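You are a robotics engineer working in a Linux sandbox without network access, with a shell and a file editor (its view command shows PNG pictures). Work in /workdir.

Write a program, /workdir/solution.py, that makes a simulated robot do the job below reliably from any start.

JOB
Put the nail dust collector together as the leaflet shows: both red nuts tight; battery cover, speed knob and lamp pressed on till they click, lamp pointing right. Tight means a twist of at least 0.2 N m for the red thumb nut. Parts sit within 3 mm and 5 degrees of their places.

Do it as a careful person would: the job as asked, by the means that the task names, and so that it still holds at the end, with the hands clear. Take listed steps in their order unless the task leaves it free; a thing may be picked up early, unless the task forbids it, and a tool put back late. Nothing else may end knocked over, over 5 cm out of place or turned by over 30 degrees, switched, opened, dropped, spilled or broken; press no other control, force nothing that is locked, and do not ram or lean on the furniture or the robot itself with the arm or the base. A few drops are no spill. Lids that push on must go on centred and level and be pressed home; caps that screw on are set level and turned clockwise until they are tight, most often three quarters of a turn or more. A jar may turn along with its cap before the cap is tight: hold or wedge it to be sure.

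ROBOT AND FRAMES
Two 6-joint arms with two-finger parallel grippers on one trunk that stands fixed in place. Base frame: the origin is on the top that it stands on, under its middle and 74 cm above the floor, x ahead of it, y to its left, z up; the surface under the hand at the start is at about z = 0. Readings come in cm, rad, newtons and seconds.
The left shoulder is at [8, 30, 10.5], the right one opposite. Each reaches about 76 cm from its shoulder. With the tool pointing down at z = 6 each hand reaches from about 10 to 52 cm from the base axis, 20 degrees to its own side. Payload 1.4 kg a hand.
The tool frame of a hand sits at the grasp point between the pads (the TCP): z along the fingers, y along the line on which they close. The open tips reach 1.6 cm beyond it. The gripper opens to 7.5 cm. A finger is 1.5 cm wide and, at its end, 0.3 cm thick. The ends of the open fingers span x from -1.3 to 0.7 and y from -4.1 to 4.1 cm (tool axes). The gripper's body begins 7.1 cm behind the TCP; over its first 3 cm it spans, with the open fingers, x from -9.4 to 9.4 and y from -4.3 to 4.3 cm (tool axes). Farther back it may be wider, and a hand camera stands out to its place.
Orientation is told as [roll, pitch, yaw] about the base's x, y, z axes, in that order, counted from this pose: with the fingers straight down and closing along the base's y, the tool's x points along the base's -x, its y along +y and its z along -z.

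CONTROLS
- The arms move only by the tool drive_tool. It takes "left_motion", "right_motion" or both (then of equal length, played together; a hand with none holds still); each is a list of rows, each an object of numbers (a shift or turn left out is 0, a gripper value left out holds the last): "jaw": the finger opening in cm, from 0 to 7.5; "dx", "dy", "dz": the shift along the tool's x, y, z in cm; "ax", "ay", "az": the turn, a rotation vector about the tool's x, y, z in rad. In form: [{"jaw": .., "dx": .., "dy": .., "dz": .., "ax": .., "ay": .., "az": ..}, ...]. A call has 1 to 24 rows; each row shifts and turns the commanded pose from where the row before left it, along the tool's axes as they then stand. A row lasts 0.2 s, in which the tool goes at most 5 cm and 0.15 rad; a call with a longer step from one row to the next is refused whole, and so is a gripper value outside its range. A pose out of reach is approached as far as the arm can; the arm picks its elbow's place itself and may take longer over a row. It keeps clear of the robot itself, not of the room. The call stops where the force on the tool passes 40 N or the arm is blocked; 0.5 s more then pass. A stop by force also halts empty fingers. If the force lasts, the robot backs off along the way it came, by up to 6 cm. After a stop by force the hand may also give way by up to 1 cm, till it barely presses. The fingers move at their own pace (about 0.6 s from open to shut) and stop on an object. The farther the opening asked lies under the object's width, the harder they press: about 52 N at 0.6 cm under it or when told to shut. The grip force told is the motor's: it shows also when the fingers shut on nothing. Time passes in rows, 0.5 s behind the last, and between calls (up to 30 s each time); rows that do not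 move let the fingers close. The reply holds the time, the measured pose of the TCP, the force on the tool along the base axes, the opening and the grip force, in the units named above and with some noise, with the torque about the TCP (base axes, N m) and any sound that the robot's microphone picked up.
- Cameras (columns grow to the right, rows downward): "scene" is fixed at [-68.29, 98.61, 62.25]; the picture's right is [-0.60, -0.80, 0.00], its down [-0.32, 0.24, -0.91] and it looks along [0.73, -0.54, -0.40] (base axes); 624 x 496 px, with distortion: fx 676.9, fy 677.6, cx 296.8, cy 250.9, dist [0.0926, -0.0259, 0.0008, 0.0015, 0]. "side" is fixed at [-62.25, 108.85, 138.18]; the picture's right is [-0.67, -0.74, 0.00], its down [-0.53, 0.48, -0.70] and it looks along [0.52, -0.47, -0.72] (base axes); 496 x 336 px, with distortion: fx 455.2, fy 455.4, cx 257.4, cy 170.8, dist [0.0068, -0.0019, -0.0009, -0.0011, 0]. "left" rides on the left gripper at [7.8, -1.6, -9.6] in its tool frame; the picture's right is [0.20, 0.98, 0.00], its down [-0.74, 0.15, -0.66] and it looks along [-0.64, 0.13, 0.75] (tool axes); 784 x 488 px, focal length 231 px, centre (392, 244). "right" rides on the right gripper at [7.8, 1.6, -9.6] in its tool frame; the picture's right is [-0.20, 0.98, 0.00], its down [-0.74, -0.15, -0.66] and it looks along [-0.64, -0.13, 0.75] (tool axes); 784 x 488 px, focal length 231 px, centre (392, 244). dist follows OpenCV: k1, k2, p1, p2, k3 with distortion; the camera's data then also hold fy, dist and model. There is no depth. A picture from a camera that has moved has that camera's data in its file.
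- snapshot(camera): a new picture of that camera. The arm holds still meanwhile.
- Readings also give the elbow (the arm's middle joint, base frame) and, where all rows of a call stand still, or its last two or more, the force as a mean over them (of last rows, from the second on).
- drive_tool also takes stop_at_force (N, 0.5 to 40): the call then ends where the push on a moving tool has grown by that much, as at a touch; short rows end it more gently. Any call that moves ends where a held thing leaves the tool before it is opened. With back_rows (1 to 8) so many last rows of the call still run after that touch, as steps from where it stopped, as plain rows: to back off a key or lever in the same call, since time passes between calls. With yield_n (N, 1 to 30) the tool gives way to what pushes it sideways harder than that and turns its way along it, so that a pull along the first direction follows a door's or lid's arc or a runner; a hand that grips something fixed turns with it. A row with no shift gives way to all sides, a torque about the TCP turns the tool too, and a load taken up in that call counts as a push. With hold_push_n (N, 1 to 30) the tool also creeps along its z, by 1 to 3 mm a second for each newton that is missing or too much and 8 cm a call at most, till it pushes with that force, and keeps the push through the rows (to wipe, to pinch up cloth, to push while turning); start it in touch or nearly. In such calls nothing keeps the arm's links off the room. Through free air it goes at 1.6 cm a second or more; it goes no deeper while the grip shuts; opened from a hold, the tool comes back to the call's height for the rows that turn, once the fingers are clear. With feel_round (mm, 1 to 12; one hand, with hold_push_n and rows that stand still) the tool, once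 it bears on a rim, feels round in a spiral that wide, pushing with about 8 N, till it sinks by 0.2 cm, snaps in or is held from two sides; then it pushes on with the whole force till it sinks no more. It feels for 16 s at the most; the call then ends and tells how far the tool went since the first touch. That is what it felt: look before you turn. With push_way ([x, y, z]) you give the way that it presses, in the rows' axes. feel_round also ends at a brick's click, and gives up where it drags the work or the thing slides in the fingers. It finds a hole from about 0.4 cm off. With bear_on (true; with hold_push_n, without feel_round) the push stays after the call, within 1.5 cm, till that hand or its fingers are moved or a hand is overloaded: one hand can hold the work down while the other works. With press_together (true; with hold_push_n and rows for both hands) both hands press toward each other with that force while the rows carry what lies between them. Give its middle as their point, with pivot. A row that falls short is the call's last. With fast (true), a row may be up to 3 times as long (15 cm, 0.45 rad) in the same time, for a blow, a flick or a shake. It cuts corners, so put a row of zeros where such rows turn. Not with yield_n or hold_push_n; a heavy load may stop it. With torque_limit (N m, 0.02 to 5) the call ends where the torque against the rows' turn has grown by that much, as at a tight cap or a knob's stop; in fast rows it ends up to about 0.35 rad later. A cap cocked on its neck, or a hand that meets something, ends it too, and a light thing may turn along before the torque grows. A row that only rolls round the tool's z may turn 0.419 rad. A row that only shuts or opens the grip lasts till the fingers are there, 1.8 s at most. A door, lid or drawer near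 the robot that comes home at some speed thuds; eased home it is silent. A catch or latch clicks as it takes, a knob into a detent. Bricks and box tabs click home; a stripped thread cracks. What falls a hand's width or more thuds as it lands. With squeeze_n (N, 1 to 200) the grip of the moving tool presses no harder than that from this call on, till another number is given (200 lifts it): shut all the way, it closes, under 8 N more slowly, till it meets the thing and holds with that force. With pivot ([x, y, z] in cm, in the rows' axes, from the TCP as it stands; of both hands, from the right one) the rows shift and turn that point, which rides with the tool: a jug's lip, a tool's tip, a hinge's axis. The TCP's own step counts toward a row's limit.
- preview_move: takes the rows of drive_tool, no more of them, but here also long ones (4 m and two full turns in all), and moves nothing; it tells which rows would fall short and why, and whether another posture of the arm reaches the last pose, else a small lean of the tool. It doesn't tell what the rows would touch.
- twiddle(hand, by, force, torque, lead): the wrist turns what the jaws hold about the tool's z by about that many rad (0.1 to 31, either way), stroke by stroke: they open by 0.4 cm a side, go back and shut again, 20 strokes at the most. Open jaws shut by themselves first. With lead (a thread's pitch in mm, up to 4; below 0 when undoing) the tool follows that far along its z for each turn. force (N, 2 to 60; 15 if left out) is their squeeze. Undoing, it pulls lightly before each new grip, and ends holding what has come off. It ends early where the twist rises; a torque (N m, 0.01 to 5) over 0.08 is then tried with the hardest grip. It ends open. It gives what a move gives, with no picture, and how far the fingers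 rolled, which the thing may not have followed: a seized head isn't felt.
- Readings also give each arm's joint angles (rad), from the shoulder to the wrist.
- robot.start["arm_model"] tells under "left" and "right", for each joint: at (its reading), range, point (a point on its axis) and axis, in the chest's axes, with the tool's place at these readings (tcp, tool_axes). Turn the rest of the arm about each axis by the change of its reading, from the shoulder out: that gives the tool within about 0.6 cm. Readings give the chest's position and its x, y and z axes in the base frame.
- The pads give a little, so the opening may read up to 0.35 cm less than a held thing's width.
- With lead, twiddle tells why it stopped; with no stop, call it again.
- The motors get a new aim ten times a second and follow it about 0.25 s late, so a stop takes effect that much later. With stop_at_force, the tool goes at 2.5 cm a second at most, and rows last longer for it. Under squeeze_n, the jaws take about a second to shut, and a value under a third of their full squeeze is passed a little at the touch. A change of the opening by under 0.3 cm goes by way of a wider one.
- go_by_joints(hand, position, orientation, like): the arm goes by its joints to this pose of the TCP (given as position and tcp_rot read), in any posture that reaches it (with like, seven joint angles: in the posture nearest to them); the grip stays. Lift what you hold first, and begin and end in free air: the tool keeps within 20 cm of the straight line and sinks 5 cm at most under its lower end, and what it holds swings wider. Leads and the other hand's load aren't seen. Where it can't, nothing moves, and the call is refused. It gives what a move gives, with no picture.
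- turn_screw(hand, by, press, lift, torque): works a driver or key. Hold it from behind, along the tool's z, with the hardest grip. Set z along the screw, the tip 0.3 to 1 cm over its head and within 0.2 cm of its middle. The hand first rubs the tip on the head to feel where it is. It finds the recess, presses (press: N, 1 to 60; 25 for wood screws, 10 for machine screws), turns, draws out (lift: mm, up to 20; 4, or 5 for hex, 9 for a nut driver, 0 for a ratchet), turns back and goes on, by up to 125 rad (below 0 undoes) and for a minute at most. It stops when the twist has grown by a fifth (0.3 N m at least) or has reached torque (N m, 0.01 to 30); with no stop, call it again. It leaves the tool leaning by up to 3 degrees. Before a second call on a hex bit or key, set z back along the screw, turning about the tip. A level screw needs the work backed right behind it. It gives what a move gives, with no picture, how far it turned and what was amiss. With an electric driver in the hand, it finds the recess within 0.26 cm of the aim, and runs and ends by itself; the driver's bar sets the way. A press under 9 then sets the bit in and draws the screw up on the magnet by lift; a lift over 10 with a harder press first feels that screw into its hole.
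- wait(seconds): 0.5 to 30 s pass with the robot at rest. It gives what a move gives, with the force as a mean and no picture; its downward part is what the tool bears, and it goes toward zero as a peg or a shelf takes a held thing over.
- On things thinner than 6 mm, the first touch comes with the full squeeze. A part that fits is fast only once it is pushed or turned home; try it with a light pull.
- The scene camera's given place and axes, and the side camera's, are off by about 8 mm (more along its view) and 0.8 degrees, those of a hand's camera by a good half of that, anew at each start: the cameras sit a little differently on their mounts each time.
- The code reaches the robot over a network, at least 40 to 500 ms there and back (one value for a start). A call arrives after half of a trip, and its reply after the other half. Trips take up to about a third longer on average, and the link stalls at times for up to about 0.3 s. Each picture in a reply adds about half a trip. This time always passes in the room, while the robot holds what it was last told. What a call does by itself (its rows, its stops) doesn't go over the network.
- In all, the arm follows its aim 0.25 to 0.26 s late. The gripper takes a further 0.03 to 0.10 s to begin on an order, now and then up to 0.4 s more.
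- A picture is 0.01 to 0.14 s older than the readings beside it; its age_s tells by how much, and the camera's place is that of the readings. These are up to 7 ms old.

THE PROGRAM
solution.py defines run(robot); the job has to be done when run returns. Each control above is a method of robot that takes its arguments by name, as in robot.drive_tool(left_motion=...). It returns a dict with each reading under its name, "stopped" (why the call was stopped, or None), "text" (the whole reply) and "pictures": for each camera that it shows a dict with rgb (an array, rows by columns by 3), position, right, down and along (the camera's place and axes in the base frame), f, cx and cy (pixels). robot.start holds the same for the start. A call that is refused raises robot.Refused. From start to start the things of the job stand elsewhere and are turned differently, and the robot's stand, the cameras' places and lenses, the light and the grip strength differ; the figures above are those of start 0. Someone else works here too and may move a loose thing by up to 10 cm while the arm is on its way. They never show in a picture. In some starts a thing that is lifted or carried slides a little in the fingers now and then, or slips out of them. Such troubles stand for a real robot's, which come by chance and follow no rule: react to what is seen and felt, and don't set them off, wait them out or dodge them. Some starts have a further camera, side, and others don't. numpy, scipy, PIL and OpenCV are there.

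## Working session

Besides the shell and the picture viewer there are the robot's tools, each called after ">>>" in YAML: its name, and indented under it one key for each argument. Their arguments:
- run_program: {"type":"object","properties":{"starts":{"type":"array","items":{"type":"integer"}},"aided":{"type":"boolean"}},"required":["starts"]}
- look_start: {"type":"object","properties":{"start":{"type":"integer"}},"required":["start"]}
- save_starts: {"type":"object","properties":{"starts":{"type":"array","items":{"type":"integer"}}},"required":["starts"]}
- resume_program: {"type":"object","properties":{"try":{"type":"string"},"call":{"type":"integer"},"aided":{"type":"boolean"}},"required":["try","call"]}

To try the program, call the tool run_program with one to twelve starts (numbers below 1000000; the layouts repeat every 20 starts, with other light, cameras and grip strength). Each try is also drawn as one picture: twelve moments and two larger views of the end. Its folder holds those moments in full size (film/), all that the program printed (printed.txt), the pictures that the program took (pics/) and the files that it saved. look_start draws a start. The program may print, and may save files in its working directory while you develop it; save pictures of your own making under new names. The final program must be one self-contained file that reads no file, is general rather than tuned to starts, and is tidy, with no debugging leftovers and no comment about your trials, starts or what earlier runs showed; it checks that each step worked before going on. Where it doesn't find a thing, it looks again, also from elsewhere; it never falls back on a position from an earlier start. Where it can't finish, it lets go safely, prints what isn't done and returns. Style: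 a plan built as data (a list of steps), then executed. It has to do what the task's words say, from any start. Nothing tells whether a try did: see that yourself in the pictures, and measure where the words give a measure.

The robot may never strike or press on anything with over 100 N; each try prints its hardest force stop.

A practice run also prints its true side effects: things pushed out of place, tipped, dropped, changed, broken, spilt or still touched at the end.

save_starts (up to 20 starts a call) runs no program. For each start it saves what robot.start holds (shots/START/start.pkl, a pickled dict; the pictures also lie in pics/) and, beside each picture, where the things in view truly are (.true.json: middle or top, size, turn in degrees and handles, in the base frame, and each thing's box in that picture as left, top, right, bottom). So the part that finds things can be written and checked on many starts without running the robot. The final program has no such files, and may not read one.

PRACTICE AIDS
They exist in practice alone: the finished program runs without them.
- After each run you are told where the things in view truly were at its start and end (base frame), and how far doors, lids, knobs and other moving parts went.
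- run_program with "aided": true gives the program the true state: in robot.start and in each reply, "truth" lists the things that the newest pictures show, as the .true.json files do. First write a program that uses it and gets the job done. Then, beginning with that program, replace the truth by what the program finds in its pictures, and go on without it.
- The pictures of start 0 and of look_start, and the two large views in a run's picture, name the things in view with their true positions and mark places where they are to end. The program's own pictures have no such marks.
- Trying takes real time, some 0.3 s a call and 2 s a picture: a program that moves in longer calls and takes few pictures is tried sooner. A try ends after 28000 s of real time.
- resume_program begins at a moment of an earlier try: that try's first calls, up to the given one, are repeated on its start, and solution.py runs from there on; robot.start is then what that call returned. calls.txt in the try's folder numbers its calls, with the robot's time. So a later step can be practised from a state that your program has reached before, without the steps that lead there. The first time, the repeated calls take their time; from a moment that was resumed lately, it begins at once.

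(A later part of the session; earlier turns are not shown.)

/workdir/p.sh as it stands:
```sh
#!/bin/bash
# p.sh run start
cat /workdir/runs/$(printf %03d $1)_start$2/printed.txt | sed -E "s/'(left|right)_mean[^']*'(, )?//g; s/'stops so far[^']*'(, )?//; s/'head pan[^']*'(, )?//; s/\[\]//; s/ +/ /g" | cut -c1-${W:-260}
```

```bash
cd /workdir && W=230 bash p.sh 30 56 | awk '/=== STEP 3/,/=== STEP 6/' | grep -v '^ #' | cut -c1-230 | awk 'NR<4 || /STEP/ || /JUDGE/ || /room/ || /stroke (left|right)/'; cat src/i_planner.py
```

```text
=== STEP 3 tighten first nut cpu 49
STATE s3 call 111
 > first nut stroke left [107.26 -36.74] T[-0.06 -0.02] z0.60 yaw-119 tilt0
 > first nut JUDGE [-0.00 0.05 0.04 -0.23 0.12 -0.00] 0.04 True T[-0.06 -0.02] z0.00 yaw0 tilt0
=== STEP 4 place second nut cpu 53
 > second nut JUDGE [-0.00 0.02 0.60 -0.08 0.82 -0.00] 0.61 True T[ 0.06 -0.03] z0.60 yaw-179 tilt0
=== STEP 5 tighten second nut cpu 59
tighten second nut: there is no room to turn the second nut
tighten second nut: there is no room to turn the second nut
tighten second nut: there is no room to turn the second nut
=== STEP 6 place filter cpu 59
# ---------------------------------------------------------------- planning

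CRUISE = 14
DETOUR = 3
LEVERS = np.array([40, 30, 25, 10, 15, 12])


def raised(pose, height):
    return shift(z=height) @ pose


class Planner:
    """Chooses grips, places and routes that the arms can reach without touching anything."""

    def __init__(self, scene):
        self.scene = scene

    def room_at(self, points, but=(), limit=3):
        """Distance from each point to the mast and the known things, up to the limit."""
        flat = points.reshape(-1, 3)
        gaps = MAST.distance(flat, limit)
        for thing in self.scene.known(but):
            gaps = np.minimum(gaps, thing.shape.distance(apply(inv(thing.pose), flat), limit))
        return gaps.reshape(points.shape[:-1])

    def room(self, arm, joints, gap, but=(), loads=()):
        """For each posture, the least distance from the arm and its loads to anything else, the other arm being parked."""
        other, probes = self.scene.other(arm), hand_probes(SIDES[arm.hand], gap)
        outlines = [np.pad(apply(load.local, load.shape.outline), ((0, 0), (0, 1))) for load in loads]
        hand = carry(arm.model(joints, 0), np.vstack([probes, *outlines]))
        gaps = [ball_gap(hand, arm.balls(joints, (0, 1))) + 0.8, self.robots_room(arm, joints, probes)]
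        for balls in (hand, arm.balls(joints, (1, 2, 3, 5))):
            free = np.minimum(self.room_at(balls[..., :3], [*but, *loads], balls[..., 3].max() + 3), balls[..., Z])
            gaps += [(np.minimum(free, WALL - balls[..., X]) - balls[..., 3]).min(-1),
                     ball_gap(balls, other.balls(other.parked, LINK_BALLS))]
        return np.min(gaps, 0)

    def robots_room(self, arm, joints, probes):
        """The room left till the robot halts the arm to keep it off itself, or till it is where it was halted before."""
        other, hand = self.scene.other(arm), carry(arm.motor_pose(joints), probes)
        whole = np.concatenate([hand, arm.balls(joints, (2, 3, 5), True)], -2)
        return np.min([ball_gap(hand, FEET), ball_gap(hand, arm.balls(joints, (0, 1), True)),
                       ball_gap(whole, other.balls(other.parked, LINK_BALLS, True)) - 2.2,
                       norm((joints[:, None] - arm.blocked) * LEVERS).min(-1, initial=np.inf) - 3], 0)

    def route(self, arm, goal):
        """Postures from the arm's aim to the goal, raised and drawn in as needed, and a pace for each."""
        loads = self.scene.carried(arm)
        ends = np.array([arm.aim, goal])
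        if arm.leeway(goal) < 0:
            raise Trouble("a pose is out of the %s arm's reach" % arm.hand)
        least = np.minimum(self.room(arm, ends, arm.gap, loads=loads) - 0.15, 0.25)

        def room(joints):
            gaps = np.full(joints.shape[:-1], -np.inf)
            possible = arm.leeway(joints) > min(0.01, arm.leeway(ends).min() - 1e-3)
            if possible.any():
                gaps[possible] = np.concatenate([self.room(arm, some, arm.gap, loads=loads) for some in batches(joints[possible])])
            return gaps

        def needed(joints):
            return (least + 0.16 * abs(joints[:, None] - ends) @ LEVERS).min(1, initial=1.3)

        line = between(*ends, 2.5)
        for ups, backs in ((12, 1), (14, 6)):
            grid = withdrawn(line[:, None, None], 1.8 * np.arange(ups)[:, None], 3.0 * np.arange(backs), arm.limits[1][3] - 0.04)
            gaps = room(grid)
            tolls = 0.3 * np.maximum(CRUISE - arm.motor_pose(grid)[..., Z, 3], 0) + np.maximum(3 - gaps, 0)
            cells = cheapest_way(gaps > needed(line)[:, None, None], tolls)
            if cells is not None:
                return grid[cells], np.clip(gaps[cells] / 3, 0.35, 1)
        way = random_way(ends, lambda joints: room(joints) > needed(joints))
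        return way, np.full(len(way), 0.4)

    def crowding(self, arm, part, way, opening):
        """How tight it is for the hand on the way between two poses; infinite if it would touch."""
        ends = arm.joints_for(raised(way, np.array([0.3, 0])))
        if arm.leeway(ends).min() < 0.015:
            return np.inf
        room = self.room(arm, np.linspace(*ends, 3), opening, [part]).min()
        return 0.3 / max(room - 0.15, 0.05) + 30 * max(0.2 - room, 0) if room > -0.15 else np.inf

    def best_way(self, arm, part, ways, opening, tolls=0, bound=np.inf):
        """The least cost under the bound among these pairs of tool poses, and which pair has it."""
        strains, best = strain(arm, ways) + tolls, (np.inf, 0)
        for k in np.argsort(strains, None):
            if strains.flat[k] + 0.2 >= min(best[0], bound):
                break
            index = np.unravel_index(k, strains.shape)
            best = min(best, (strains[index] + self.crowding(arm, part, ways[index], opening), k))
        return best[0], np.unravel_index(best[1], strains.shape)

    def placing(self, arm, part, poses, grip):
        """The cost of putting the part at the best of these poses with this grip, and that pose."""
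        ways = grip.ways(arm, poses)
        tolls = strain(arm, raised(ways[:, :1], part.travel + HOVER)) / 2 + 2 * grip.tilt + 1 / (MAX_JAW - grip.width)
        cost, index = self.best_way(arm, part, ways, grip.opening(NARROW), tolls)
        return cost, poses[index]

    def mountings(self, part, seat):
        """(cost, arm, grip) for each way to put the part on its seat, best first."""
        return sorted(((self.placing(arm, part, seat @ part.twins, grip)[0], arm, grip)
                       for arm in self.scene.arms for grip in part.grips), key=lambda option: option[0])

    def picking(self, part, pose, options):
        """The best of these (toll, arm, grip) for a part at this pose: cost, arm, the grip as it then lies, and roll."""
        best = np.inf, None, None, 0
        rolls = ROLLS[:1] if isinstance(part.carrier, Thing) else ROLLS
        for toll, arm, grip in options:
            tolls = toll + 2 * grip.tilt + 12 * abs(rolls) + 1 / (MAX_JAW - grip.width)
            cost, (t, r) = self.best_way(arm, part, grip.ways(arm, pose @ part.twins[:, None], rolls), grip.opening(WIDE), tolls, best[0])
            if cost < best[0]:
                best = cost, arm, replace(grip, pose=part.twins[t] @ grip.pose), rolls[r]
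        return best

    def resting_place(self, arm, part, mountings):
        """A free place on the table for the held part, from where it can be taken with a grip that suits its seat."""
        poses = shift(*lattice(np.arange(16, 50, 3.0), np.arange(-42, 43, 3.0)).T)[:, None] @ turn(Z, np.arange(12) * np.pi / 6)
        room = self.room_at(apply(poses, part.shape.outline), [part], 7).min(-1)
        costs = strain(arm, part.grip.ways(arm, poses)) + np.where(room > 1.5, 6 / np.maximum(room, 1), np.inf)
        poses, costs = poses[costs < np.inf], costs[costs < np.inf]
        onward = [toll + strain(other, grip.ways(other, poses[:, None] @ part.twins[::len(part.twins) // 6 + 1])).min(1)
                  for toll, other, grip in mountings[:5]]
        best = np.inf, None
        for k in np.argsort(costs + np.min(onward, 0).clip(0, 20))[:30]:
            cost = costs[k] + self.placing(arm, part, poses[[k]], part.grip)[0] + min(self.picking(part, poses[k], mountings[:5])[0], 20)
            if cost < best[0]:
                best = cost, poses[k]
        if best[1] is None:
            raise Trouble("there is no place to put the %s down" % part.name)
        return best[1]

    def stroke(self, arm, part, axis):
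        """The longest run of angles, in clockwise order, through which the hand can swing round a part on this axis."""
        grip = part.grips[0]
        x, y, _ = apply(inv(axis), arm.foot[None, :3, 3])[0]
        angles = np.arctan2(-y, -x) - np.arange(-23, 24) * 6 * DEG
        joints = [arm.joints_for(raised(tools, 0.3)) for tools in np.swapaxes(grip.ways(arm, axis @ turn(Z, angles)), 0, 1)]
        free = arm.leeway(np.array(joints)).min(0) > 0.04
        if free.any():
            free[free] = self.room(arm, joints[0][free], grip.opening(NARROW), [part]) > 0.6
        return angles[free & (np.cumsum(~free) == np.bincount(np.cumsum(~free), free).argmax())]


def strain(arm, ways):
    """How awkward these runs of tool poses are for the joints; infinite if out of reach."""
    joints = arm.rough_joints_for(ways)
    spare = arm.leeway(joints).min(-1) - 0.02
    stretch = np.maximum(0.8 - joints[..., 2].min(-1), 0)
    return np.where(spare > 0.01, 0.06 / np.maximum(spare, 0.01) + 0.1 * abs(joints[..., 0, 5]) + 2 * stretch, np.inf)


def ball_gap(some, others):
    """Least distance between two sets of balls."""
    a, b = some[..., :3], others[..., :3]
    squares = (a * a).sum(-1)[..., None] + (b * b).sum(-1)[..., None, :] - 2 * a @ np.swapaxes(b, -1, -2)
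    return (np.sqrt(abs(squares)) - some[..., 3:] - others[..., None, :, 3]).min((-1, -2))


def batches(items, size=300):
    return np.array_split(items, len(items) // size + 1)


def between(start, end, step):
    return np.linspace(start, end, int(abs(end - start) @ LEVERS / step) + 2)


def random_way(ends, free):
    """Postures from one end to the other, found by growing trees of free moves from both till they meet."""
    random, trees = np.random.default_rng(), [[[end]] for end in ends]
    for first in [0, 1] * 400:
        target = ends[first] + random.normal(size=6) * 20 ** random.random() / LEVERS
        for tree in trees[first], trees[1 - first]:
            branch = min(tree, key=lambda way: norm((way[-1] - target) * LEVERS))
            line = between(branch[-1], target, 0.8)[1:]
            reached = np.logical_and.accumulate(free(line))
            tree.append([*branch, *line[reached]])
            target = tree[-1][-1]
        if reached.all():
            return np.array(trees[0][-1] + trees[1][-1][::-1])
    raise Trouble("there is no free way for the arm")


def cheapest_way(free, tolls):
    """Free cells on the cheapest way along a grid's first axis, where each step ahead pays a toll; None if blocked."""
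    cells = np.argwhere(free)
    if not (free[0, 0, 0] and free[-1, 0, 0]):
        return None
    a, b = KDTree(cells).query_pairs(1.5, output_type="ndarray").T
    costs = norm(cells[a] - cells[b]) + (cells[a, 0] != cells[b, 0]) * np.maximum(tolls[free][a], tolls[free][b])
    _, previous = dijkstra(csr_matrix((costs, (a, b)), (len(cells),) * 2), False, 0, True)
    way = [np.searchsorted(cells[:, 0], len(free) - 1)]
    while way[-1] > 0:
        way.append(previous[way[-1]])
    return tuple(cells[way[::-1]].T) if way[-1] == 0 else None
```

```bash
cd /workdir && W=250 bash p.sh 30 54 | awk '/=== STEP 7/,/=== STEP 8/' | cut -c1-250
```

```text
=== STEP 7 place grille cpu 71
STATE s7 call 386
 > grille PICK left 21 0 0.86 T[ 45.43 -22.04] z-7.93 yaw91 tilt0
 #387 t782.9 l [ 50.26 50.94 11.57] F [2.7, 1.0, 1.3] [0.01, 0.05, 0.01] g 2.02 0.0 
 #388 t784.1 l [ 50.23 50.97 11.34] F [0.9, 0.3, -0.1] [0.02, -0.02, 0.0] g 2.71 0.1 
 look #389 nudge [-0.01 0.05 0.00 -0.08 -0.13 -0.05] grille 0.86/0.64/662
 #390 t787.0 l [ 48.58 57.01 4.63] F [3.6, 2.6, 0.3] [0.02, 0.02, -0.04] g 2.71 0.0 
 look #391 nudge [ 0.00 0.00 0.00 0.00 0.00 0.00] grille 0.06/0.31/753
place grille: the grille is not where it should be
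 #392 t793.1 l [ 22.97 30.02 20.23] F [1.7, 0.5, 1.5] [0.0, 0.04, -0.06] g 2.71 0.1 
 look #393 nudge [-0.03 -0.07 0.09 -0.02 -0.14 0.06] housing 0.94/0.75/1799| filter 0.65/0.37/1282[-0.10 0.04 0.01 0.25 0.37 -0.56]| grille 0.07/0.44/382| brush 0.68/0.65/57| rest 0.90/0.49/419| knob 0.70/0.76/81| lamp 0.68/0.43/128
 #394 t796.1 l [ 31.45 39.31 20.17] F [-2.0, -1.4, -2.9] [0.04, -0.01, -0.02] g 2.71 0.1 
 look #395 nudge [-0.00 0.02 0.03 0.02 0.10 -0.05] housing 0.95/0.50/226| grille 0.05/0.30/403| brush 0.83/0.95/73
 #396 t798.9 l [ 34.23 53.82 20.46] F [4.5, 2.7, 3.5] [-0.02, 0.05, 0.0] g 2.71 0.0 
 look #397 nudge [ 0.00 0.00 0.00 0.00 0.00 0.00] grille 0.07/0.36/618
 #398 t803.6 l [ 36.27 58.29 25.87] F [2.3, 6.1, 4.3] [-0.06, 0.03, -0.06] g 2.71 0.1 
 look #399 nudge [ 0.01 0.00 0.00 0.01 -0.00 -0.02] housing 0.73/0.50/185| grille 0.09/0.40/539
 > grille FOUND [ 0.51 0.52 0.51] [ 59.27 61.05 0.00] T[ 49.89 -30.66] z-7.93 yaw91 tilt0
 > grille JUDGE [ 49.56 -30.65 -7.88 0.02 0.01 -89.48] -7.87 False T[ 49.89 -30.66] z-7.93 yaw91 tilt0
 > grille PICK left 39 -6 0.86 T[ 49.89 -30.66] z-7.93 yaw91 tilt0
 #400 t810.5 l [ 52.43 61.61 12.14] F [-9.4, -8.4, -4.7] [-0.02, -0.07, 0.02] g 2.71 0.1 
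 #401 t811.5 l [ 52.49 61.64 12.21] F [-3.2, -1.4, -1.7] [0.0, -0.01, 0.01] g 2.71 0.1 
 look #402 nudge [-0.02 0.03 -0.00 -0.05 -0.16 -0.00] grille 0.82/0.58/690
 #403 t814.6 l [ 57.31 61.44 4.65] F [2.2, 1.2, 0.9] [-0.09, 0.04, -0.01] g 2.71 0.1 
 look #404 nudge [ 0.01 0.06 -0.00 0.13 -0.10 -0.15] grille 0.86/0.59/880[-0.01 0.06 0.00 -0.00 -0.00 -0.11]
 #405 t816.9 l [ 57.22 61.31 1.96] F [-8.2, -5.4, -0.7] [0.03, -0.06, -0.05] g 2.71 0.1 
 look #406 nudge [-0.00 0.03 -0.01 -0.06 -0.04 0.06] grille 0.79/0.59/1400
 #407 t818.8 l [ 57.35 61.23 2.16] F [-2.8, -1.3, 0.4] [-0.1, -0.14, -0.03] g 1.16 56.9 {'squeeze_n': 200} 
 #408 t820.4 l [ 56.68 60.77 2.69] F [6.3, 4.6, -1.4] [-0.03, 0.12, 0.0] g 1.16 57.1 
 #409 t821.4 l [ 56.71 60.74 2.51] F [8.1, 5.3, 2.2] [-0.07, -0.1, 0.02] g 1.16 56.5 
place grille: something is in the left arm's way
 #410 t828.3 l [ 29.90 14.81 19.69] F [3.3, -0.3, 0.3] [0.04, 0.1, 0.0] g 1.15 56.6 
 #411 t829.3 l [ 29.57 14.73 19.17] F [1.4, 1.3, 0.4] [0.07, 0.06, 0.0] g 1.15 56.7 
 look #412 nudge [ 0.00 0.00 0.00 0.00 0.00 0.00] grille 0.77/0.63/1397[-0.11 0.05 0.16 -0.00 -0.19 2.49]
 #413 t832.2 l [ 26.58 13.92 11.47] F [0.7, -0.6, -1.0] [0.05, 0.02, 0.02] g 1.15 57.1 
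 look #414 nudge [ 0.05 -0.04 -0.03 0.03 0.10 -0.13] housing 0.91/0.95/494| grille 0.75/0.64/1432[ 0.08 0.04 -0.02 0.08 -0.20 0.08]| rest 0.73/0.74/284| lamp 0.84/0.76/65
 #415 t835.2 l [ 26.65 13.81 10.90] F [0.5, 1.2, -1.5] [0.06, 0.0, -0.02] g 1.15 57.1 
 > grille ins [ 0.27 0.05 0.84 0.56] [ 0.00 0.00] [ 0.00 0.00 0.00] 0.1 False T[ 0.44 -0.02] z0.67 yaw1 tilt1
 #416 t836.8 l [ 26.66 13.67 10.48] F [0.2, 0.5, 1.5] [0.14, -0.01, 0.03] g 1.15 57.5 
 > grille ins [ 0.13 0.03 0.43 0.31] [ 0.00 0.00] [-0.15 -0.03 -0.31] 0.1 False T[ 0.25 -0.12] z0.37 yaw1 tilt1
 #417 t838.5 l [ 26.68 13.69 10.41] F [0.8, 0.0, 3.8] [0.53, 0.11, -0.01] g 1.15 56.7 
 look #418 nudge [ 0.05 -0.01 -0.06 0.00 0.06 -0.09] housing 0.86/0.88/917| grille 0.96/0.64/1252[ 0.04 -0.03 0.01 -0.36 -0.30 -0.02]| brush 0.61/0.50/93| rest 0.70/0.74/270| lamp 0.91/0.84/65
 > grille ins [ 0.17 -0.01 0.37 0.37] [ 0.00 0.00] [-0.22 -0.05 -0.48] 0.1 True T[ 0.25 -0.12] z0.27 yaw1 tilt1
 #419 t842.0 l [ 26.71 13.59 10.30] F [0.9, 0.3, 3.6] [0.58, 0.14, 0.0] g 1.15 57.1 
 > grille ins [ 0.06 -0.03 0.26 0.01] [ 0.00 0.00] [-0.31 -0.04 -0.68] 0.1 True T[ 0.15 -0.12] z-0.03 yaw0 tilt2
 #420 t844.4 l [ 26.69 13.54 10.26] F [1.6, 1.3, 5.4] [0.4, 0.17, -0.01] g 1.15 57.2 
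 > grille ins [ 0.03 -0.03 0.23 0.05] [-0.04 0.00] [-0.34 -0.02 -0.69] 0.1 True T[ 0.15 -0.12] z-0.03 yaw0 tilt2
 #421 t846.9 l [ 26.70 13.49 10.25] F [1.4, 2.7, 6.2] [0.41, 0.21, -0.1] g 1.15 57.3 
 > grille ins [-0.06 -0.02 0.22 0.03] [-0.04 0.04] [-0.38 -0.01 -0.71] 0.1 True T[ 0.15 -0.12] z-0.03 yaw0 tilt2
 #422 t849.3 l [ 26.64 13.50 10.25] F [1.7, 1.7, 4.5] [0.4, 0.13, -0.02] g 1.15 57.2 
 look #423 nudge [ 0.05 0.02 -0.09 -0.04 -0.02 -0.15] housing 0.85/0.86/914| grille 0.80/0.65/1464[ 0.07 -0.03 0.01 -0.06 -1.03 -0.03]| brush 0.76/0.50/86| rest 0.72/0.72/240| lamp 0.93/0.79/58
 > grille ins [ 0.02 0.01 0.23 -0.02] [ 0.00 0.08] [-0.37 0.02 -0.73] 0.1 True T[ 0.14 -0.02] z-0.03 yaw0 tilt2
 #424 t851.4 l [ 26.64 13.52 10.27] F [-2.0, 1.6, -2.2] [-0.07, -0.07, -0.01] g 1.15 56.3 
 #425 t852.6 l [ 26.68 13.49 10.31] F [-1.8, 0.7, -0.4] [0.04, -0.03, 0.03] g 2.05 0.2 
 #426 t854.3 l [ 26.85 13.42 12.60] F [-0.4, 1.1, -1.2] [-0.03, -0.07, 0.02] g 2.05 0.0 
 look #427 nudge [ 0.08 0.12 -0.05 0.06 -0.19 -0.18] housing 0.64/0.88/1793| grille 0.81/0.65/777[-0.03 -0.01 0.21 0.30 -1.46 -0.19]| brush 0.91/0.92/134| rest 0.76/0.72/296| knob 0.64/0.92/58| lamp 0.91/0.76/92
 > grille JUDGE [-0.02 -0.03 0.21 0.30 -1.46 -0.24] 0.51 False T[ 0.04 -0.02] z-0.03 yaw0 tilt2
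place grille: the grille is not where it should be
=== FAILED 7
STATE fail7 call 427
 #428 t860.9 l [ 18.97 49.72 24.00] F [0.8, 0.8, -1.1] [0.02, -0.06, 0.0] g 2.05 0.0 
=== STEP 8 place battery cpu 80
```

```bash
cd /workdir && cat src/j_driver.py; for a in "50 432" "58 585" "58 614" "67 579"; do set -- $a; echo "--- $a"; W=330 bash p.sh 30 $1 | grep -B5 -A5 "^ #$2 " | grep -v '^ look'; done
```

```text
# ---------------------------------------------------------------- moving

ROW_KEYS = ("dx", "dy", "dz", "ax", "ay", "az")
ROWS_PER_CALL = 24
HAND_LENGTH = 25


class Driver:
    """Turns wished-for postures into calls to the robot and keeps the arms' readings current."""

    def __init__(self, robot, arms):
        self.robot, self.arms = robot, arms
        self.clicks = []

    def call(self, control, **arguments):
        try:
            reply = getattr(self.robot, control)(**arguments)
        except self.robot.Refused as refusal:
            raise Trouble("%s was refused: %s" % (control, refusal)) from refusal
        for arm in self.arms:
            arm.note(reply)
            if arm.hand + "_motion" in arguments:
                self.clicks += [(sound, arm.pose[:3, 3]) for sound in re.findall("snap|pop", str(reply.get("heard")))]
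        return reply

    def picture(self, arm):
        return View(arm, self.robot.snapshot(camera=arm.hand)["pictures"][arm.hand], self.arms)

    def outlook(self, arm, joints):
        """A stand-in view that tells what would show from this posture."""
        moved = copy(arm)
        moved.joints = joints
        return View(moved, self.robot.start["pictures"][arm.hand], [moved])

    def follow(self, ways, pace=1.0, jaw=None, still=0, **options):
        """Leads each arm from its aim through its postures, easing in and out; returns what stopped it, if anything."""
        timed = {}
        for arm, postures in ways.items():
            knots = np.vstack([arm.aim, postures])
            if np.isnan(knots).any():
                raise Trouble("a pose is out of the %s arm's reach" % arm.hand)
            dense = np.vstack([knots[0], *np.linspace(knots[:-1], knots[1:], 11, axis=1)[:, 1:]])
            tools = arm.motor_pose(dense)
            steps = to_twist(inv(tools[:-1]) @ tools[1:])
            rows = np.max([norm(steps[:, :3]) / 4, norm(steps[:, 3:]) / 0.14, abs(np.diff(dense, axis=0)).max(1) / 0.16], 0)
            timed[arm] = dense, np.r_[0, np.cumsum(rows / np.repeat(pace * np.ones(len(knots) - 1), 10) + 1e-9)]
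        count = int(np.ceil(max(clock[-1] for _, clock in timed.values())))
        shares = np.cumsum([0, 0.5] + [1] * (count - 1) + [0.5, 0.2] if count > 1 else [0, 1])
        motions, passed = {}, {}
        for arm, (dense, clock) in timed.items():
            passed[arm] = np.transpose([np.interp(shares / shares[-1] * clock[-1], clock, joint) for joint in dense.T])
            tools = arm.motor_pose(passed[arm])
            motions[arm] = [dict(zip(ROW_KEYS, row)) for row in to_twist(inv(tools[:-1]) @ tools[1:]).tolist()] + [{}] * still
            if jaw is not None:
                motions[arm][0]["jaw"] = float(jaw)
        for first in range(0, len(shares) - 1 + still, ROWS_PER_CALL):
            for arm in ways:
                for arm.aim in passed[arm][first:first + ROWS_PER_CALL + 1]:
                    arm.pass_through(np.clip(arm.passed, arm.aim - STICKING, arm.aim + STICKING))
            reply = self.call("drive_tool", **options,
                              **{arm.hand + "_motion": rows[first:first + ROWS_PER_CALL] for arm, rows in motions.items()})
            shortfalls = re.findall(r"short by ([\d.]+) cm and ([\d.]+) rad", reply["text"])
            if reply["stopped"] or any(float(cm) + HAND_LENGTH * float(rad) > 0.6 for cm, rad in shortfalls):
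                for arm in ways:
                    arm.aim = arm.joints
                return reply["stopped"] or "the robot holds the arm back"
        return None

    def move(self, ways, **options):
        """The same through free air, where being stopped or held back is trouble and that place is shunned from then on."""
        hindrance = self.follow(ways, **options)
        for arm in ways:
            lag = to_twist(inv(arm.motor_pose(arm.joints)) @ arm.motor_pose(arm.aim))
            if norm(lag[:3]) + HAND_LENGTH * norm(lag[3:]) > 2.5:
                hindrance = "something is in the %s arm's way" % arm.hand
                self.follow({arm: arm.joints})
            arm.aim = np.clip(arm.aim, arm.joints - 2 * STICKING, arm.joints + 2 * STICKING)
            if hindrance:
                arm.blocked = np.vstack([arm.blocked, arm.joints])
        if hindrance:
            raise Trouble(hindrance)

    @staticmethod
    def line(arm, tool):
        """Postures along the straight line from the arm's aim to this true pose."""
        start = arm.tool_at(arm.aim)
        return arm.joints_for(start @ from_twist(np.linspace(0, 1, 7)[1:, None] * to_twist(inv(start) @ tool)))

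    def glide(self, arm, tool):
        self.move({arm: self.line(arm, tool)}, pace=0.4)

    def settle(self, arm, tool, tolerance, tries=6):
        """Corrects for the joints' friction till the fingertips lie where this pose puts them."""
        wanted = arm.joints_for(tool)
        for _ in range(tries):
            if norm((arm.pose - tool)[:3] @ [0, 0, TIP, 1] * [1, 1, 0.7]) < tolerance:
                break
            aim = arm.aim + 0.8 * (wanted - arm.joints)
            self.move({arm: np.clip(aim, wanted - 1.5 * STICKING, wanted + 1.5 * STICKING)})
--- 50 432
 #427 t784.8 l [ 56.89 12.84 2.82] F [9.7, -3.2, 0.1] [0.1, 0.07, -0.03] g 2.64 0.0 
 #428 t785.9 l [ 56.80 12.72 2.78] F [2.4, -1.0, 0.0] [0.14, 0.03, 0.0] g 1.16 51.1 {'squeeze_n': 200} 
 #429 t787.5 l [ 56.21 13.18 3.68] F [2.9, -1.5, -2.7] [0.02, 0.02, 0.0] g 1.16 51.3 
 #431 t792.7 l [ 28.56 -13.20 15.75] F [2.5, -5.3, 0.6] [0.06, 0.04, 0.04] g 1.16 51.6 
 #432 t793.7 l [ 28.36 -12.67 14.73] F [-3.8, 8.7, -5.7] [-0.11, 0.04, -0.02] g 1.16 51.4 
place grille: something is in the left arm's way
 #433 t795.8 l [ 27.89 -13.79 17.84] F [-2.5, 5.9, -5.6] [-0.02, -0.04, 0.03] g 1.16 51.5 
 #435 t798.6 l [ 23.71 -18.55 12.17] F [2.9, -9.2, 1.9] [0.11, 0.04, 0.07] g 1.16 51.1 
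--- 58 585
 #580 t1251.3 r [ 58.98 -37.02 6.99] F [10.1, -2.6, 2.1] [0.02, 0.1, 0.03] g 6.56 0.1 
 #582 t1255.4 r [ 59.74 -37.34 3.45] F [-11.8, 2.2, -2.6] [-0.04, -0.14, -0.03] g 6.56 0.0 
 #584 t1257.8 r [ 61.33 -37.79 3.58] F [-1.2, 0.2, -3.2] [-0.15, -0.58, -0.04] g 6.56 0.0 
 #585 t1259.0 r [ 61.58 -37.72 3.68] F [-1.6, 0.6, -1.1] [-0.08, -0.13, -0.01] g 6.56 0.1 
place wrist rest: something is in the right arm's way
 > wrist rest PICK right 16 0 4.74 T[-42.89 16.86] z-8.54 yaw77 tilt0
 #586 t1260.8 r [ 61.56 -37.71 3.67] F [-4.6, 1.7, -1.2] [-0.06, -0.17, -0.04] g 6.56 0.0 
 #588 t1264.3 r [ 60.76 -38.57 7.54] F [-9.0, 4.0, -1.7] [-0.16, -0.23, -0.02] g 6.56 0.1 
--- 58 614
 > wrist rest JUDGE [-0.06 0.40 -0.12 -1.34 -0.67 -0.10] 0.05 True T[ 0.06 0.03] z-0.04 yaw0 tilt0
=== STEP 12 press on lamp cpu 103
STATE s12 call 612
 > lamp PICK right 8 0 2.22 T[-21.86 39.49] z-8.59 yaw101 tilt0
 #613 t1315.3 r [ 53.99 -51.91 13.32] F [-9.7, 3.3, -5.9] [-0.24, -0.51, -0.02] g 5.64 0.0 
 #614 t1316.5 r [ 55.29 -52.28 14.50] F [-10.1, 3.2, -5.0] [-0.09, -0.36, -0.02] g 5.64 0.1 
press on lamp: something is in the right arm's way
 > lamp PICK right 8 0 2.22 T[-21.86 39.49] z-8.59 yaw101 tilt0
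 #615 t1319.0 r [ 53.01 -51.81 12.49] F [9.1, -2.6, 3.3] [-0.02, 0.07, -0.03] g 5.64 0.2 
 #616 t1320.5 r [ 52.90 -51.77 12.30] F [1.4, 0.4, 0.3] [-0.02, 0.05, -0.04] g 4.05 0.2 
--- 67 579
 #575 t1110.4 r [ 60.43 -17.20 3.71] F [-12.3, 0.8, 1.8] [-0.3, 0.04, -0.09] g 6.55 0.0 
 #576 t1111.4 r [ 60.45 -17.09 3.76] F [-11.6, 0.2, 3.6] [-0.41, 0.03, -0.03] g 6.55 0.1 
 #577 t1112.5 r [ 60.40 -17.12 3.74] F [-0.7, -0.9, 5.5] [-0.51, 0.09, -0.08] g 6.55 0.0 
 #578 t1113.6 r [ 60.38 -17.12 3.67] F [-10.6, -0.3, 5.3] [-0.64, 0.06, 0.0] g 6.55 0.4 
 #579 t1114.6 r [ 60.46 -17.24 3.71] F [-9.9, 1.9, 3.0] [-0.27, -0.01, -0.09] g 6.55 0.0 
place wrist rest: something is in the right arm's way
 > wrist rest PICK right 24 -6 4.74 T[ 39.82 20.98] z-8.54 yaw174 tilt0
 #580 t1116.1 r [ 60.46 -17.25 3.74] F [-4.3, 0.1, 2.3] [-0.23, 0.01, -0.07] g 6.55 0.0 
 #582 t1119.6 r [ 59.88 -16.86 4.88] F [11.7, 0.2, 1.1] [0.05, 0.06, 0.04] g 6.55 0.1 
```

```bash
cd /workdir && cat src/d_arm.py src/h_parts.py
```

```text
# ---------------------------------------------------------------- the arms

TIP = 1.6
MAX_JAW = 7.5
STICKING = 0.35 * DEG
FINGER_TIP = [[0.46, 0, 1.6], [0.46, 0.26, 1.6], [-0.8, 0, 1.6], [-0.8, 0.26, 1.6]]
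FINGER_WAIST = [[0.48, 0, -1.13], [0.48, 0.74, -1.13], [-2.8, 0, -1.13], [-2.8, 0.4, -1.13]]
FINGER_ROOT = [[0.5, 0, -4.8], [0.5, 2.3, -4.8], [-5.6, 0, -4.8], [-5.6, 1.8, -4.8]]
FINGER = (Shape().solid(FINGER_TIP + FINGER_WAIST).solid(FINGER_WAIST + FINGER_ROOT)
          .solid(box(3.7, 1.25, -6.9, -4.8, at=(-3.15, 1.25))))
PALM = Shape().solid(box(3.9, 4.9, -10, -6.3, at=(-3.3, 0)))
# Balls (x, y, z, radius) that cover the links, by their place in the chain.
LINK_BALLS = {
    0: [(0, 0, -7, 4.2), (2, 0, 0, 4.8)],
    1: [(0, 0, z, 4.0) for z in (6, 11, 16, 21)] + [(0, 0, 26.4, 5.5)],
    2: [(-4, 0, 3, 4.8)] + [(-6, 0, z, 3.8) for z in (8, 12, 16, 20)] + [(-6, 0, 24.5, 4.4)],
    3: [(0, 0, 7.4, 4.2), (-6, 0, 7.4, 4.4)],
    5: [(0, 0, 4.5, 3.4)],
    6: [(-3, y, -6, 4.8) for y in (-3.5, 3.5)] + [(-1, y, -1, 2.6) for y in (-3.8, 3.8)] + [(8, 0, -10.3, 3), (4, 0, -10.5, 1.5)],
}
FEET = np.array([(6.7, 30 * side + y, 4.7, 3.8) for side in SIDES.values() for y in np.linspace(-7.7, 7.7, 9)])
MAST = Shape().solid(lathe((5.5, 0), (5, 6))).solid([ring(3.5, 3.5, 3.5, 6), ring(3.5, 3.5, 3.5, 60, (-15, 0))])
# Errors of such an arm, typical and their deviation: the joints' zeros, their sag per N m and
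# their play (degrees); then the twists of the foot, of five links and of the tool (cm, degrees).
ERROR_UNITS = np.ravel([[DEG] * 6] * 3 + [[1, 1, 1, DEG, DEG, DEG]] * 7)
TYPICAL_ERRORS = ERROR_UNITS * np.ravel(
    [[0, 0.4, -0.1, 0, 0, 0], [0, 0.01, 0.05, 0.43, 0.96, 0], [-0.11, -0.03, -0.01, -0.01, -0.02, 0],
     [0.25, 0, -0.4, 0, -0.9, 0]] + [[0] * 6] * 5 + [[0.07, 0, -0.2, 0, 0, 0]])
ERROR_DEVIATIONS = ERROR_UNITS * np.ravel(
    [[0.4, 0.5, 0.6, 2.3, 1.6, 3], [0, 0.03, 0.03, 0.06, 0.08, 0], [0.03] * 6, [1, 0.45, 0.25, 0.25, 0.3, 0]]
    + [[0.12, 0.04, 0.12, 0.1, 0.1, 0.1]] * 5 + [[0.1, 0.05, 0.1, 0.17, 0.15, 0.4]])


def finger_outline(side, gap):
    """The edges of both fingers as a hand's own camera sees them."""
    blade = [(0.48, 2.28, -4.81), (0.48, 0.74, -1.13), (0.46, 0.26, 1.6), (0.43, 0, 1.6), (-0.79, 0, 1.57),
             (-4.09, 0, -2.83)]
    strokes = [(-side, [(-1.01, 2.48, -6.11), (0.53, 2.5, -6.09)] + blade), (-side, [(0.53, 2.5, -6.09), (0.51, 0, -6.22)]),
               (side, [(0.3, 2.47, -6.18)] + blade), (side, [(0.56, -3.5, -6.32), (0.57, -1.4, -6.32)])]
    shape = Shape(0.22)
    for sign, stroke in strokes:
        for start, end in itertools.pairwise((np.array(stroke) + [0, gap / 2, 0]) * [1, sign, 1]):
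            shape.line(start, end)
    return shape


def hand_solids(gap):
    """(shape, pose in the tool's axes) of the palm and the fingers."""
    return [(PALM, np.eye(4))] + [(FINGER, np.diag([1, side, 1, 1]) @ shift(y=gap / 2)) for side in (1, -1)]


def hand_probes(side, gap):
    """Balls (x, y, z, radius) in the tool's axes that stand for a hand when room is checked."""
    levels = np.array([FINGER_TIP, FINGER_WAIST, FINGER_ROOT])
    finger = np.vstack([*np.linspace(levels[0], levels[1], 4)[:-1], *np.linspace(levels[1], levels[2], 4)]) + [0, gap / 2, 0]
    palm = lattice(np.linspace(-7.2, 0.6, 5), np.linspace(-1, 1, 9) * max(4.9, gap / 2 + 2.5), [-6.3])
    points = np.vstack([finger, finger * [1, -1, 1], palm])
    return np.vstack([np.c_[points, np.zeros(len(points))], (8.4, -1.7 * side, -10.3, 2.1), (4, 0, -10.5, 1.5)])


def weight_torques(joints):
    """Torque of the arm's own weight on each joint, in N m."""
    poses = chain(np.eye(4), joints)
    at, along = [pose[..., :3, 3] for pose in poses], poses[6][..., :3, Z]
    masses = ((1, 1.4, (at[1] + at[2]) / 2), (2, 1.0, (at[2] + at[3]) / 2), (3, 0.47, (at[3] + at[4]) / 2),
              (4, 0.4, at[4] + 3 * along), (5, 0.6, at[4] + 8 * along))
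    return np.stack([sum((np.cross(centre - at[j], [0, 0, -0.098 * kg]) * poses[j][..., :3, axis]).sum(-1)
                         for link, kg, centre in masses if link >= j) for j, axis in enumerate(AXES)], -1)


def camera_pose(picture):
    pose = shift(*picture["position"])
    pose[:3, :3] = Rotation.from_matrix(np.transpose([picture[key] for key in ("right", "down", "along")])).as_matrix()
    return pose


class Arm:
    """Readings, commanded posture and calibration of one arm."""

    def __init__(self, hand, start):
        self.hand = hand
        self.foot = shift(6, 30 * SIDES[hand], 10.5)
        self.parked = posture(SIDES[hand] * 1.0, 21, 30.5, 0.41, 0, 0)
        self.errors = TYPICAL_ERRORS
        self.play = np.zeros(6)
        self.joints = self.aim = self.passed = solve(self.foot, self.read_pose(start))
        self.told_mount = self.mount = inv(self.read_pose(start)) @ camera_pose(start["pictures"][hand])
        self.nudge, self.nudged_at = np.zeros(6), self.joints
        self.blocked = np.zeros((0, 6))
        self.note(start)

    def read_pose(self, reply):
        roll, pitch, yaw = reply[self.hand + "_tcp_rot"]
        return shift(*reply[self.hand + "_position"]) @ turn(Z, yaw) @ turn(Y, pitch) @ turn(X, roll) @ DOWN

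    def note(self, reply):
        self.joints = solve(self.foot, self.read_pose(reply))
        self.gap = reply[self.hand + "_finger_gap"]
        self.squeeze = reply[self.hand + "_gripper_force"]
        self.torque = np.array(reply[self.hand + "_ft_torque"])
        self.pass_through(self.joints)

    def pass_through(self, joints):
        """Keeps track of the side of its play on which each joint lies."""
        self.play = np.clip(self.play + (joints - self.passed) / (0.13 * DEG), -1, 1)
        self.passed = joints

    @property
    def limits(self):
        """The range of the readings within which the joints truly stay off their stops."""
        return LOWEST - np.minimum(self.errors[:6], 0), HIGHEST - np.maximum(self.errors[:6], 0)

    def leeway(self, joints):
        """Angle left to the nearest joint limit; negative if the posture is impossible."""
        lowest, highest = self.limits
        return np.nan_to_num(np.minimum(joints - lowest, highest - joints), nan=-9).min(-1)

    def motor_pose(self, joints):
        return chain(self.foot, joints)[-1]

    def model(self, joints, play, errors=None):
        """Where the tool truly is when the motors read these angles."""
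        zero, sag, slack, *twists = np.split(self.errors if errors is None else errors, 10, -1)
        links = [link @ from_twist(twist) for link, twist in zip(LINKS, twists)]
        return chain(self.foot, joints + zero + sag * weight_torques(joints) + slack * play, links)[-1]

    def tool_at(self, joints):
        """The model, corrected near the posture of the last picture by what that picture showed."""
        nearness = np.exp(-(norm(joints - self.nudged_at) / 0.5) ** 2)
        return self.model(joints, self.play) @ from_twist(self.nudge * nearness[..., None])

    @property
    def pose(self):
        return self.tool_at(self.joints)

    def joints_for(self, tool):
        """Motor angles that truly put the tool at this pose; NaN where it is out of reach."""
        joints = solve(self.foot, tool)
        for _ in range(3):
            known = np.where(np.isnan(joints), self.joints, joints)
            joints = solve(self.foot, tool @ inv(self.tool_at(known)) @ self.motor_pose(known))
        return joints

    def rough_joints_for(self, tool):
        """The same within a degree, quickly."""
        zero, _, _, foot, *_, tip = np.split(self.errors, 10)
        return solve(self.foot @ from_twist(foot), tool @ inv(from_twist(tip))) - zero

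    def eased(self, tool):
        """This pose, leaning outwards about the fingertips as far as the wrist's range demands."""
        swing, _, _, pitch, _, _ = np.moveaxis(np.nan_to_num(self.rough_joints_for(tool)), -1, 0)
        pivot = shift(*np.moveaxis(tool[..., :3, :] @ [0, 0, TIP, 1], -1, 0)) @ turn(Z, swing)
        return pivot @ turn(Y, np.clip(1.8 * (self.limits[1][3] - 0.055 - pitch), -0.2, 0)) @ inv(pivot) @ tool

    def balls(self, joints, links, as_read=False):
        """The balls that cover these links, where they truly are or else where the motors read them."""
        errors = self.errors * (not as_read)
        poses = chain(self.foot @ from_twist(errors[18:24]), joints + errors[:6])
        return np.concatenate([carry(poses[k], np.array(LINK_BALLS[k])) for k in links], -2)




# ---------------------------------------------------------------- the parts

TILTS = np.array([0, 7, 14, 21, 28, 34, 39, -8, -16, -24, -32, -39]) * DEG
ROLLS = np.array([0, 6, -6, 11, -11, 16, -16, 21, -21]) * DEG
HOVER = 1.2
WIDE, NARROW = 1.8, 0.9


@dataclass
class Grip:
    """The tool's pose on a part, the shift by which the hand comes and goes, and the widths that it grips and passes."""
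    pose: np.ndarray
    standoff: np.ndarray
    width: float
    girth: float

    @property
    def tilt(self):
        return np.arccos(min(-self.pose[Z, Z], 1))

    def opening(self, spare):
        return min(self.girth + spare, MAX_JAW)

    def rolled(self, rolls):
        """The tool's pose on the part with the hand leaning sideways."""
        return shift(z=0.35 * self.width * np.sin(np.abs(rolls))) @ self.pose @ shift(z=1) @ turn(X, rolls) @ shift(z=-1)

    def ways(self, arm, poses, rolls=0.0):
        """Pairs of tool poses, on the part and at the standoff, for a part at these poses."""
        return np.stack([poses @ self.rolled(rolls), arm.eased(poses @ self.standoff @ self.rolled(rolls))], -3)


def grips_on(shape, width, height, degrees=(0,)):
    """The grips with the tips at this height, closing at these angles from y, that keep the hand off the shape."""
    def clearance(poses, gap):
        return min(solid.distance(apply(inv(poses @ at), above).reshape(-1, 3), 1).min(initial=1) for solid, at in hand_solids(gap))

    grips, above = [], shape.points[shape.points[:, Z] > height + 4]
    for tilt, way in lattice(TILTS, np.radians(degrees)):
        pose = shift(z=height + 0.63 * abs(np.sin(tilt))) @ turn(Z, way) @ turn(Y, -tilt) @ DOWN @ shift(0.15, 0, -TIP)
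        ahead, up = 0, shape.points[:, Z].max() - height + HOVER
        if len(above):
            ahead, up = (-3.3, 5) if np.cos(way) > 0.6 else (3.3, 2.5)
        for girth in width + np.arange(4):
            grip = Grip(pose, shift(ahead * np.cos(way), ahead * np.sin(way), up), width, girth)
            if clearance(pose, width) > 0.12 and clearance(np.linspace(pose, grip.standoff @ pose, 6), grip.opening(NARROW)) > 0.75:
                grips.append(grip)
                break
    return grips


class Part(Thing):
    """A loose part: how it may be gripped and where it goes in the housing.

    It looks the same after a turn by `period`. It starts to engage `travel` above its seat,
    and it is in once it has sunk below `home`.
    """

    def __init__(self, name, shape, period, seat, travel, home, *holds):
        super().__init__(name, shape, period)
        self.seat, self.travel, self.home = shift(*seat), travel, home
        self.twins = turn(Z, np.arange(0, 2 * np.pi - 1e-6, period))
        self.grips = [grip for hold in holds for grip in grips_on(shape, *hold)]
        self.grip, self.seated = None, False


def make_parts():
    half, whole, ear_top = np.pi, 2 * np.pi, FLOOR + 2.4
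    return [
        Part("filter", filter_shape(), half, (*WELL, LEDGE), DECK - LEDGE, 0.45, (1.0, 1.45), (4.86, 1.45, [90])),
        Part("grille", grille_shape(), half, (*WELL, REBATE), DECK - REBATE, 0.12, (0.86, 0.65), (3.9, 0.65, [90])),
        Part("fan", fan_shape(), half, (*WELL, FLOOR), STUD_TOP - FLOOR - 2.03, 0.2, (3.58, 2.7, range(0, 180, 15))),
        Part("battery cover", cover_shape(), half, (*BAY, DECK), 1.3, 0.5, (4.42, 0.55, [90])),
        Part("battery", battery_shape(), half, (*BAY, BAY_FLOOR), DECK - BAY_FLOOR, 0.3, (3.6, 1.3, [90]), (6.92, 1.3)),
        Part("brush", brush_shape(), ROUND, (*BRUSH_HOLE, BAY_FLOOR), DECK - BAY_FLOOR, 0.3, (3.58, 4.2)),
        Part("wrist rest", rest_shape(), half, (0, REST_PINS[0][1], DECK), 0.81, 0.17, (4.74, 0.8)),
        Part("speed knob", knob_shape(), ROUND, (*SHAFT, DECK + 0.05), 1.0, 0.5, (2.6, 0.5)),
        Part("first nut", nut_shape(), ROUND, (*STUDS[0], ear_top), STUD_TOP - ear_top, 0.8, (2.52, 0.5)),
        Part("second nut", nut_shape(), ROUND, (*STUDS[1], ear_top), STUD_TOP - ear_top, 0.8, (2.52, 0.5)),
        Part("lamp", lamp_shape(), whole, (*LAMP_PIN, DECK + 0.05), 1.0, 0.5, (2.22, 2.15, range(0, 360, 15))),
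    ]
```

```bash
cd /workdir && cat st.py jr.py dev.py; cat src/b_kinematics.py
```

```text
import glob,pickle,sys,os
_src=''.join(open(f).read() for f in sorted(glob.glob('/workdir/src/*.py')))+open('/workdir/dev_rec.py').read()
open('/workdir/_st.py','w').write(_src)
exec(compile(_src,'/workdir/_st.py','exec'))
def state(run,start,name):
    l=_L(open(f'/workdir/runs/{run:03d}_start{start}/{name}.pkl','rb'));l.robot=None;return l.load()
def stream(run,s):
    f=open(f'/workdir/runs/{run:03d}_start{s}/log.pkl','rb');L=[]
    while True:
        try:L.append(pickle.load(f))
        except EOFError: return L
import pickle,sys
exec(open('src/a_geometry.py').read()+open('src/b_kinematics.py').read())
run,st_,a,b=map(int,sys.argv[1:5])
f=open(f'runs/{run:03d}_start{st_}/log.pkl','rb');st=pickle.load(f)
np.set_printoptions(precision=3,suppress=True,linewidth=200)
def rd(o,h):
    r,p,y=o[h+'_tcp_rot'];return shift(*o[h+'_position'])@turn(Z,y)@turn(Y,p)@turn(X,r)@DOWN
prev=st
for n in range(1,b+1):
    name,k,o=pickle.load(f)
    if name=='snapshot' or isinstance(o,str): continue
    if n>=a:
        h='left' if 'left_motion' in k else 'right';foot=shift(6,30*SIDES[h],10.5)
        P=rd(prev,h)
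        for row in k[h+'_motion']:
            P=P@from_twist([row.get(x,0) for x in ("dx", "dy", "dz", "ax", "ay", "az")])
            if len(sys.argv)>5: print('      ',solve(foot,P),P[:3,3])
        print(n,len(k[h+'_motion']),'cmd',solve(foot,P),'sol',solve(foot,rd(o,h)),o[h+'_joint angles'])
    prev=o
import glob,pickle,time,sys,os,json
os.environ.setdefault('OPENBLAS_NUM_THREADS','1')
_src=''.join(open(f).read() for f in sorted(glob.glob('/workdir/src/*.py')))
open('/workdir/_all.py','w').write(_src)
from _all import *
import _all as A
from mont import mont
np.set_printoptions(precision=2,suppress=True,linewidth=190,floatmode='fixed',sign=' ')
def loadlog(run,start): return pickle.load(open(f'/workdir/runs/{run:03d}_start{start}/log.pkl','rb'))
KEY={'housing':'housing','unit':'fan','filter':'filter','grille':'grille','pack':'battery','brush':'brush','rest':'rest','nut':'nut','cover':'cover','knob':'knob','lamp':'lamp','leaflet':'leaflet'}
def truths(items):
    out={}
    for t in items:
        k=KEY.get(t['name'].split()[-1])
        if k: out[(k,tuple(t['centre']))]=shift(*t['centre'][:2],t['foot_top_z'][0])@turn(Z,t['yaw']*DEG)@shift(-1.65*(k=='lamp'))
    return [(k[0],v) for k,v in out.items()]
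def draw(view,items,k=1,hide=True,gamma=.8):
    im=cv2.resize((255*(view.rgb[:,:,::-1]/255.)**gamma).astype(np.uint8),None,fx=k,fy=k,interpolation=cv2.INTER_CUBIC)
    for n,(sh,P) in enumerate(items):
        T=inv(view.camera)@P;i=sh.facing(inv(T)[:3,3]);p=apply(T,sh.points[i])
        if hide and len(p): p=p[~view.hides(p,items[:n]+items[n+1:])]
        for u in view.project(p): cv2.circle(im,(int((u[0]+.5)*k),int((u[1]+.5)*k)),int(k>2),(0,255,0),-1)
    return im[::-1,::-1].copy()
# ---------------------------------------------------------------- kinematics

SIDES = {"left": 1, "right": -1}
LINKS = shift(*np.array([[0, 0, 0], [2, 0, 0], [0, 0, 26.4], [-6, 0, 24.5], [0, 0, 7.4], [0, 0, 0],
                         [4.4, 0, 16.63]]).T)
AXES = (Z, Y, Y, Y, X, Z)
LOWEST = np.array([-2.58, -1.535, 0.47, -1.535, -1.535, -2.059])
HIGHEST = np.array([2.58, 2.059, 3.054, 1.535, 1.535, 2.059])
STIFFNESS = np.array([80, 80, 80, 10, 10, 10])
DOWN = turn(Y, np.pi)


def chain(foot, joints, links=LINKS):
    """The poses of the six joints and of the tool."""
    poses = [foot]
    for link, axis, angle in zip(links, AXES, np.moveaxis(joints, -1, 0)):
        poses.append(poses[-1] @ link @ turn(axis, angle))
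    return poses[1:] + [poses[-1] @ links[6]]


def posture(swing, reach, height, lean, roll, spin):
    """Joint angles for a wrist at this reach and height from the foot; NaN if too far."""
    upper, fore = LINKS[2, Z, 3], norm(LINKS[3, :3, 3])
    x = reach - LINKS[1, X, 3] - LINKS[4, Z, 3] * np.sin(lean)
    z = height + LINKS[4, Z, 3] * np.cos(lean)
    cosine = (x * x + z * z - upper ** 2 - fore ** 2) / (2 * upper * fore)
    bend = np.arccos(np.where(abs(cosine) < 1, cosine, np.nan))
    shoulder = np.arctan2(x, z) - np.arctan2(fore * np.sin(bend), upper + fore * cosine)
    elbow = bend - np.arctan2(LINKS[3, X, 3], LINKS[3, Z, 3])
    return np.stack(np.broadcast_arrays(swing, shoulder, elbow, np.pi - lean - shoulder - elbow, roll, spin), -1)


def solve(foot, tool):
    """Joint angles at which the motors read this tool pose."""
    wrist = inv(foot) @ tool @ inv(LINKS[6])
    x, y, z = np.moveaxis(wrist[..., :3, 3], -1, 0)
    swing = np.arctan2(y, x)
    m = turn(Z, -swing) @ wrist
    return posture(swing, np.hypot(x, y), z, np.arctan2(m[..., X, Z], -m[..., Z, Z]),
                   np.arcsin(np.clip(-m[..., Y, Z], -1, 1)), np.arctan2(m[..., Y, X], m[..., Y, Y]))


def withdrawn(joints, up, back, max_pitch):
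    """This posture with the wrist raised and drawn in; the hand leans outwards where it has to."""
    x, y, z = np.moveaxis(chain(np.eye(4), joints)[4][..., :3, 3], -1, 0)
    swing, shoulder, elbow, pitch, roll, spin = np.moveaxis(joints, -1, 0)
    moved = posture(swing, np.hypot(x, y) - back, z + up, np.pi - shoulder - elbow - pitch, roll, spin)
    moved[..., 3] = np.minimum(moved[..., 3], np.maximum(pitch, max_pitch))
    return moved


def windup(joints, lever, force):
    """How far each joint's aim must lead for the tool to push down with this force at a point of its own."""
    *poses, tool = chain(np.eye(4), joints)
    point = apply(tool, [lever])[0]
    return [np.cross(point - pose[:3, 3], [0, 0, -force / 100]) @ pose[:3, axis] for pose, axis in zip(poses, AXES)] / STIFFNESS
```

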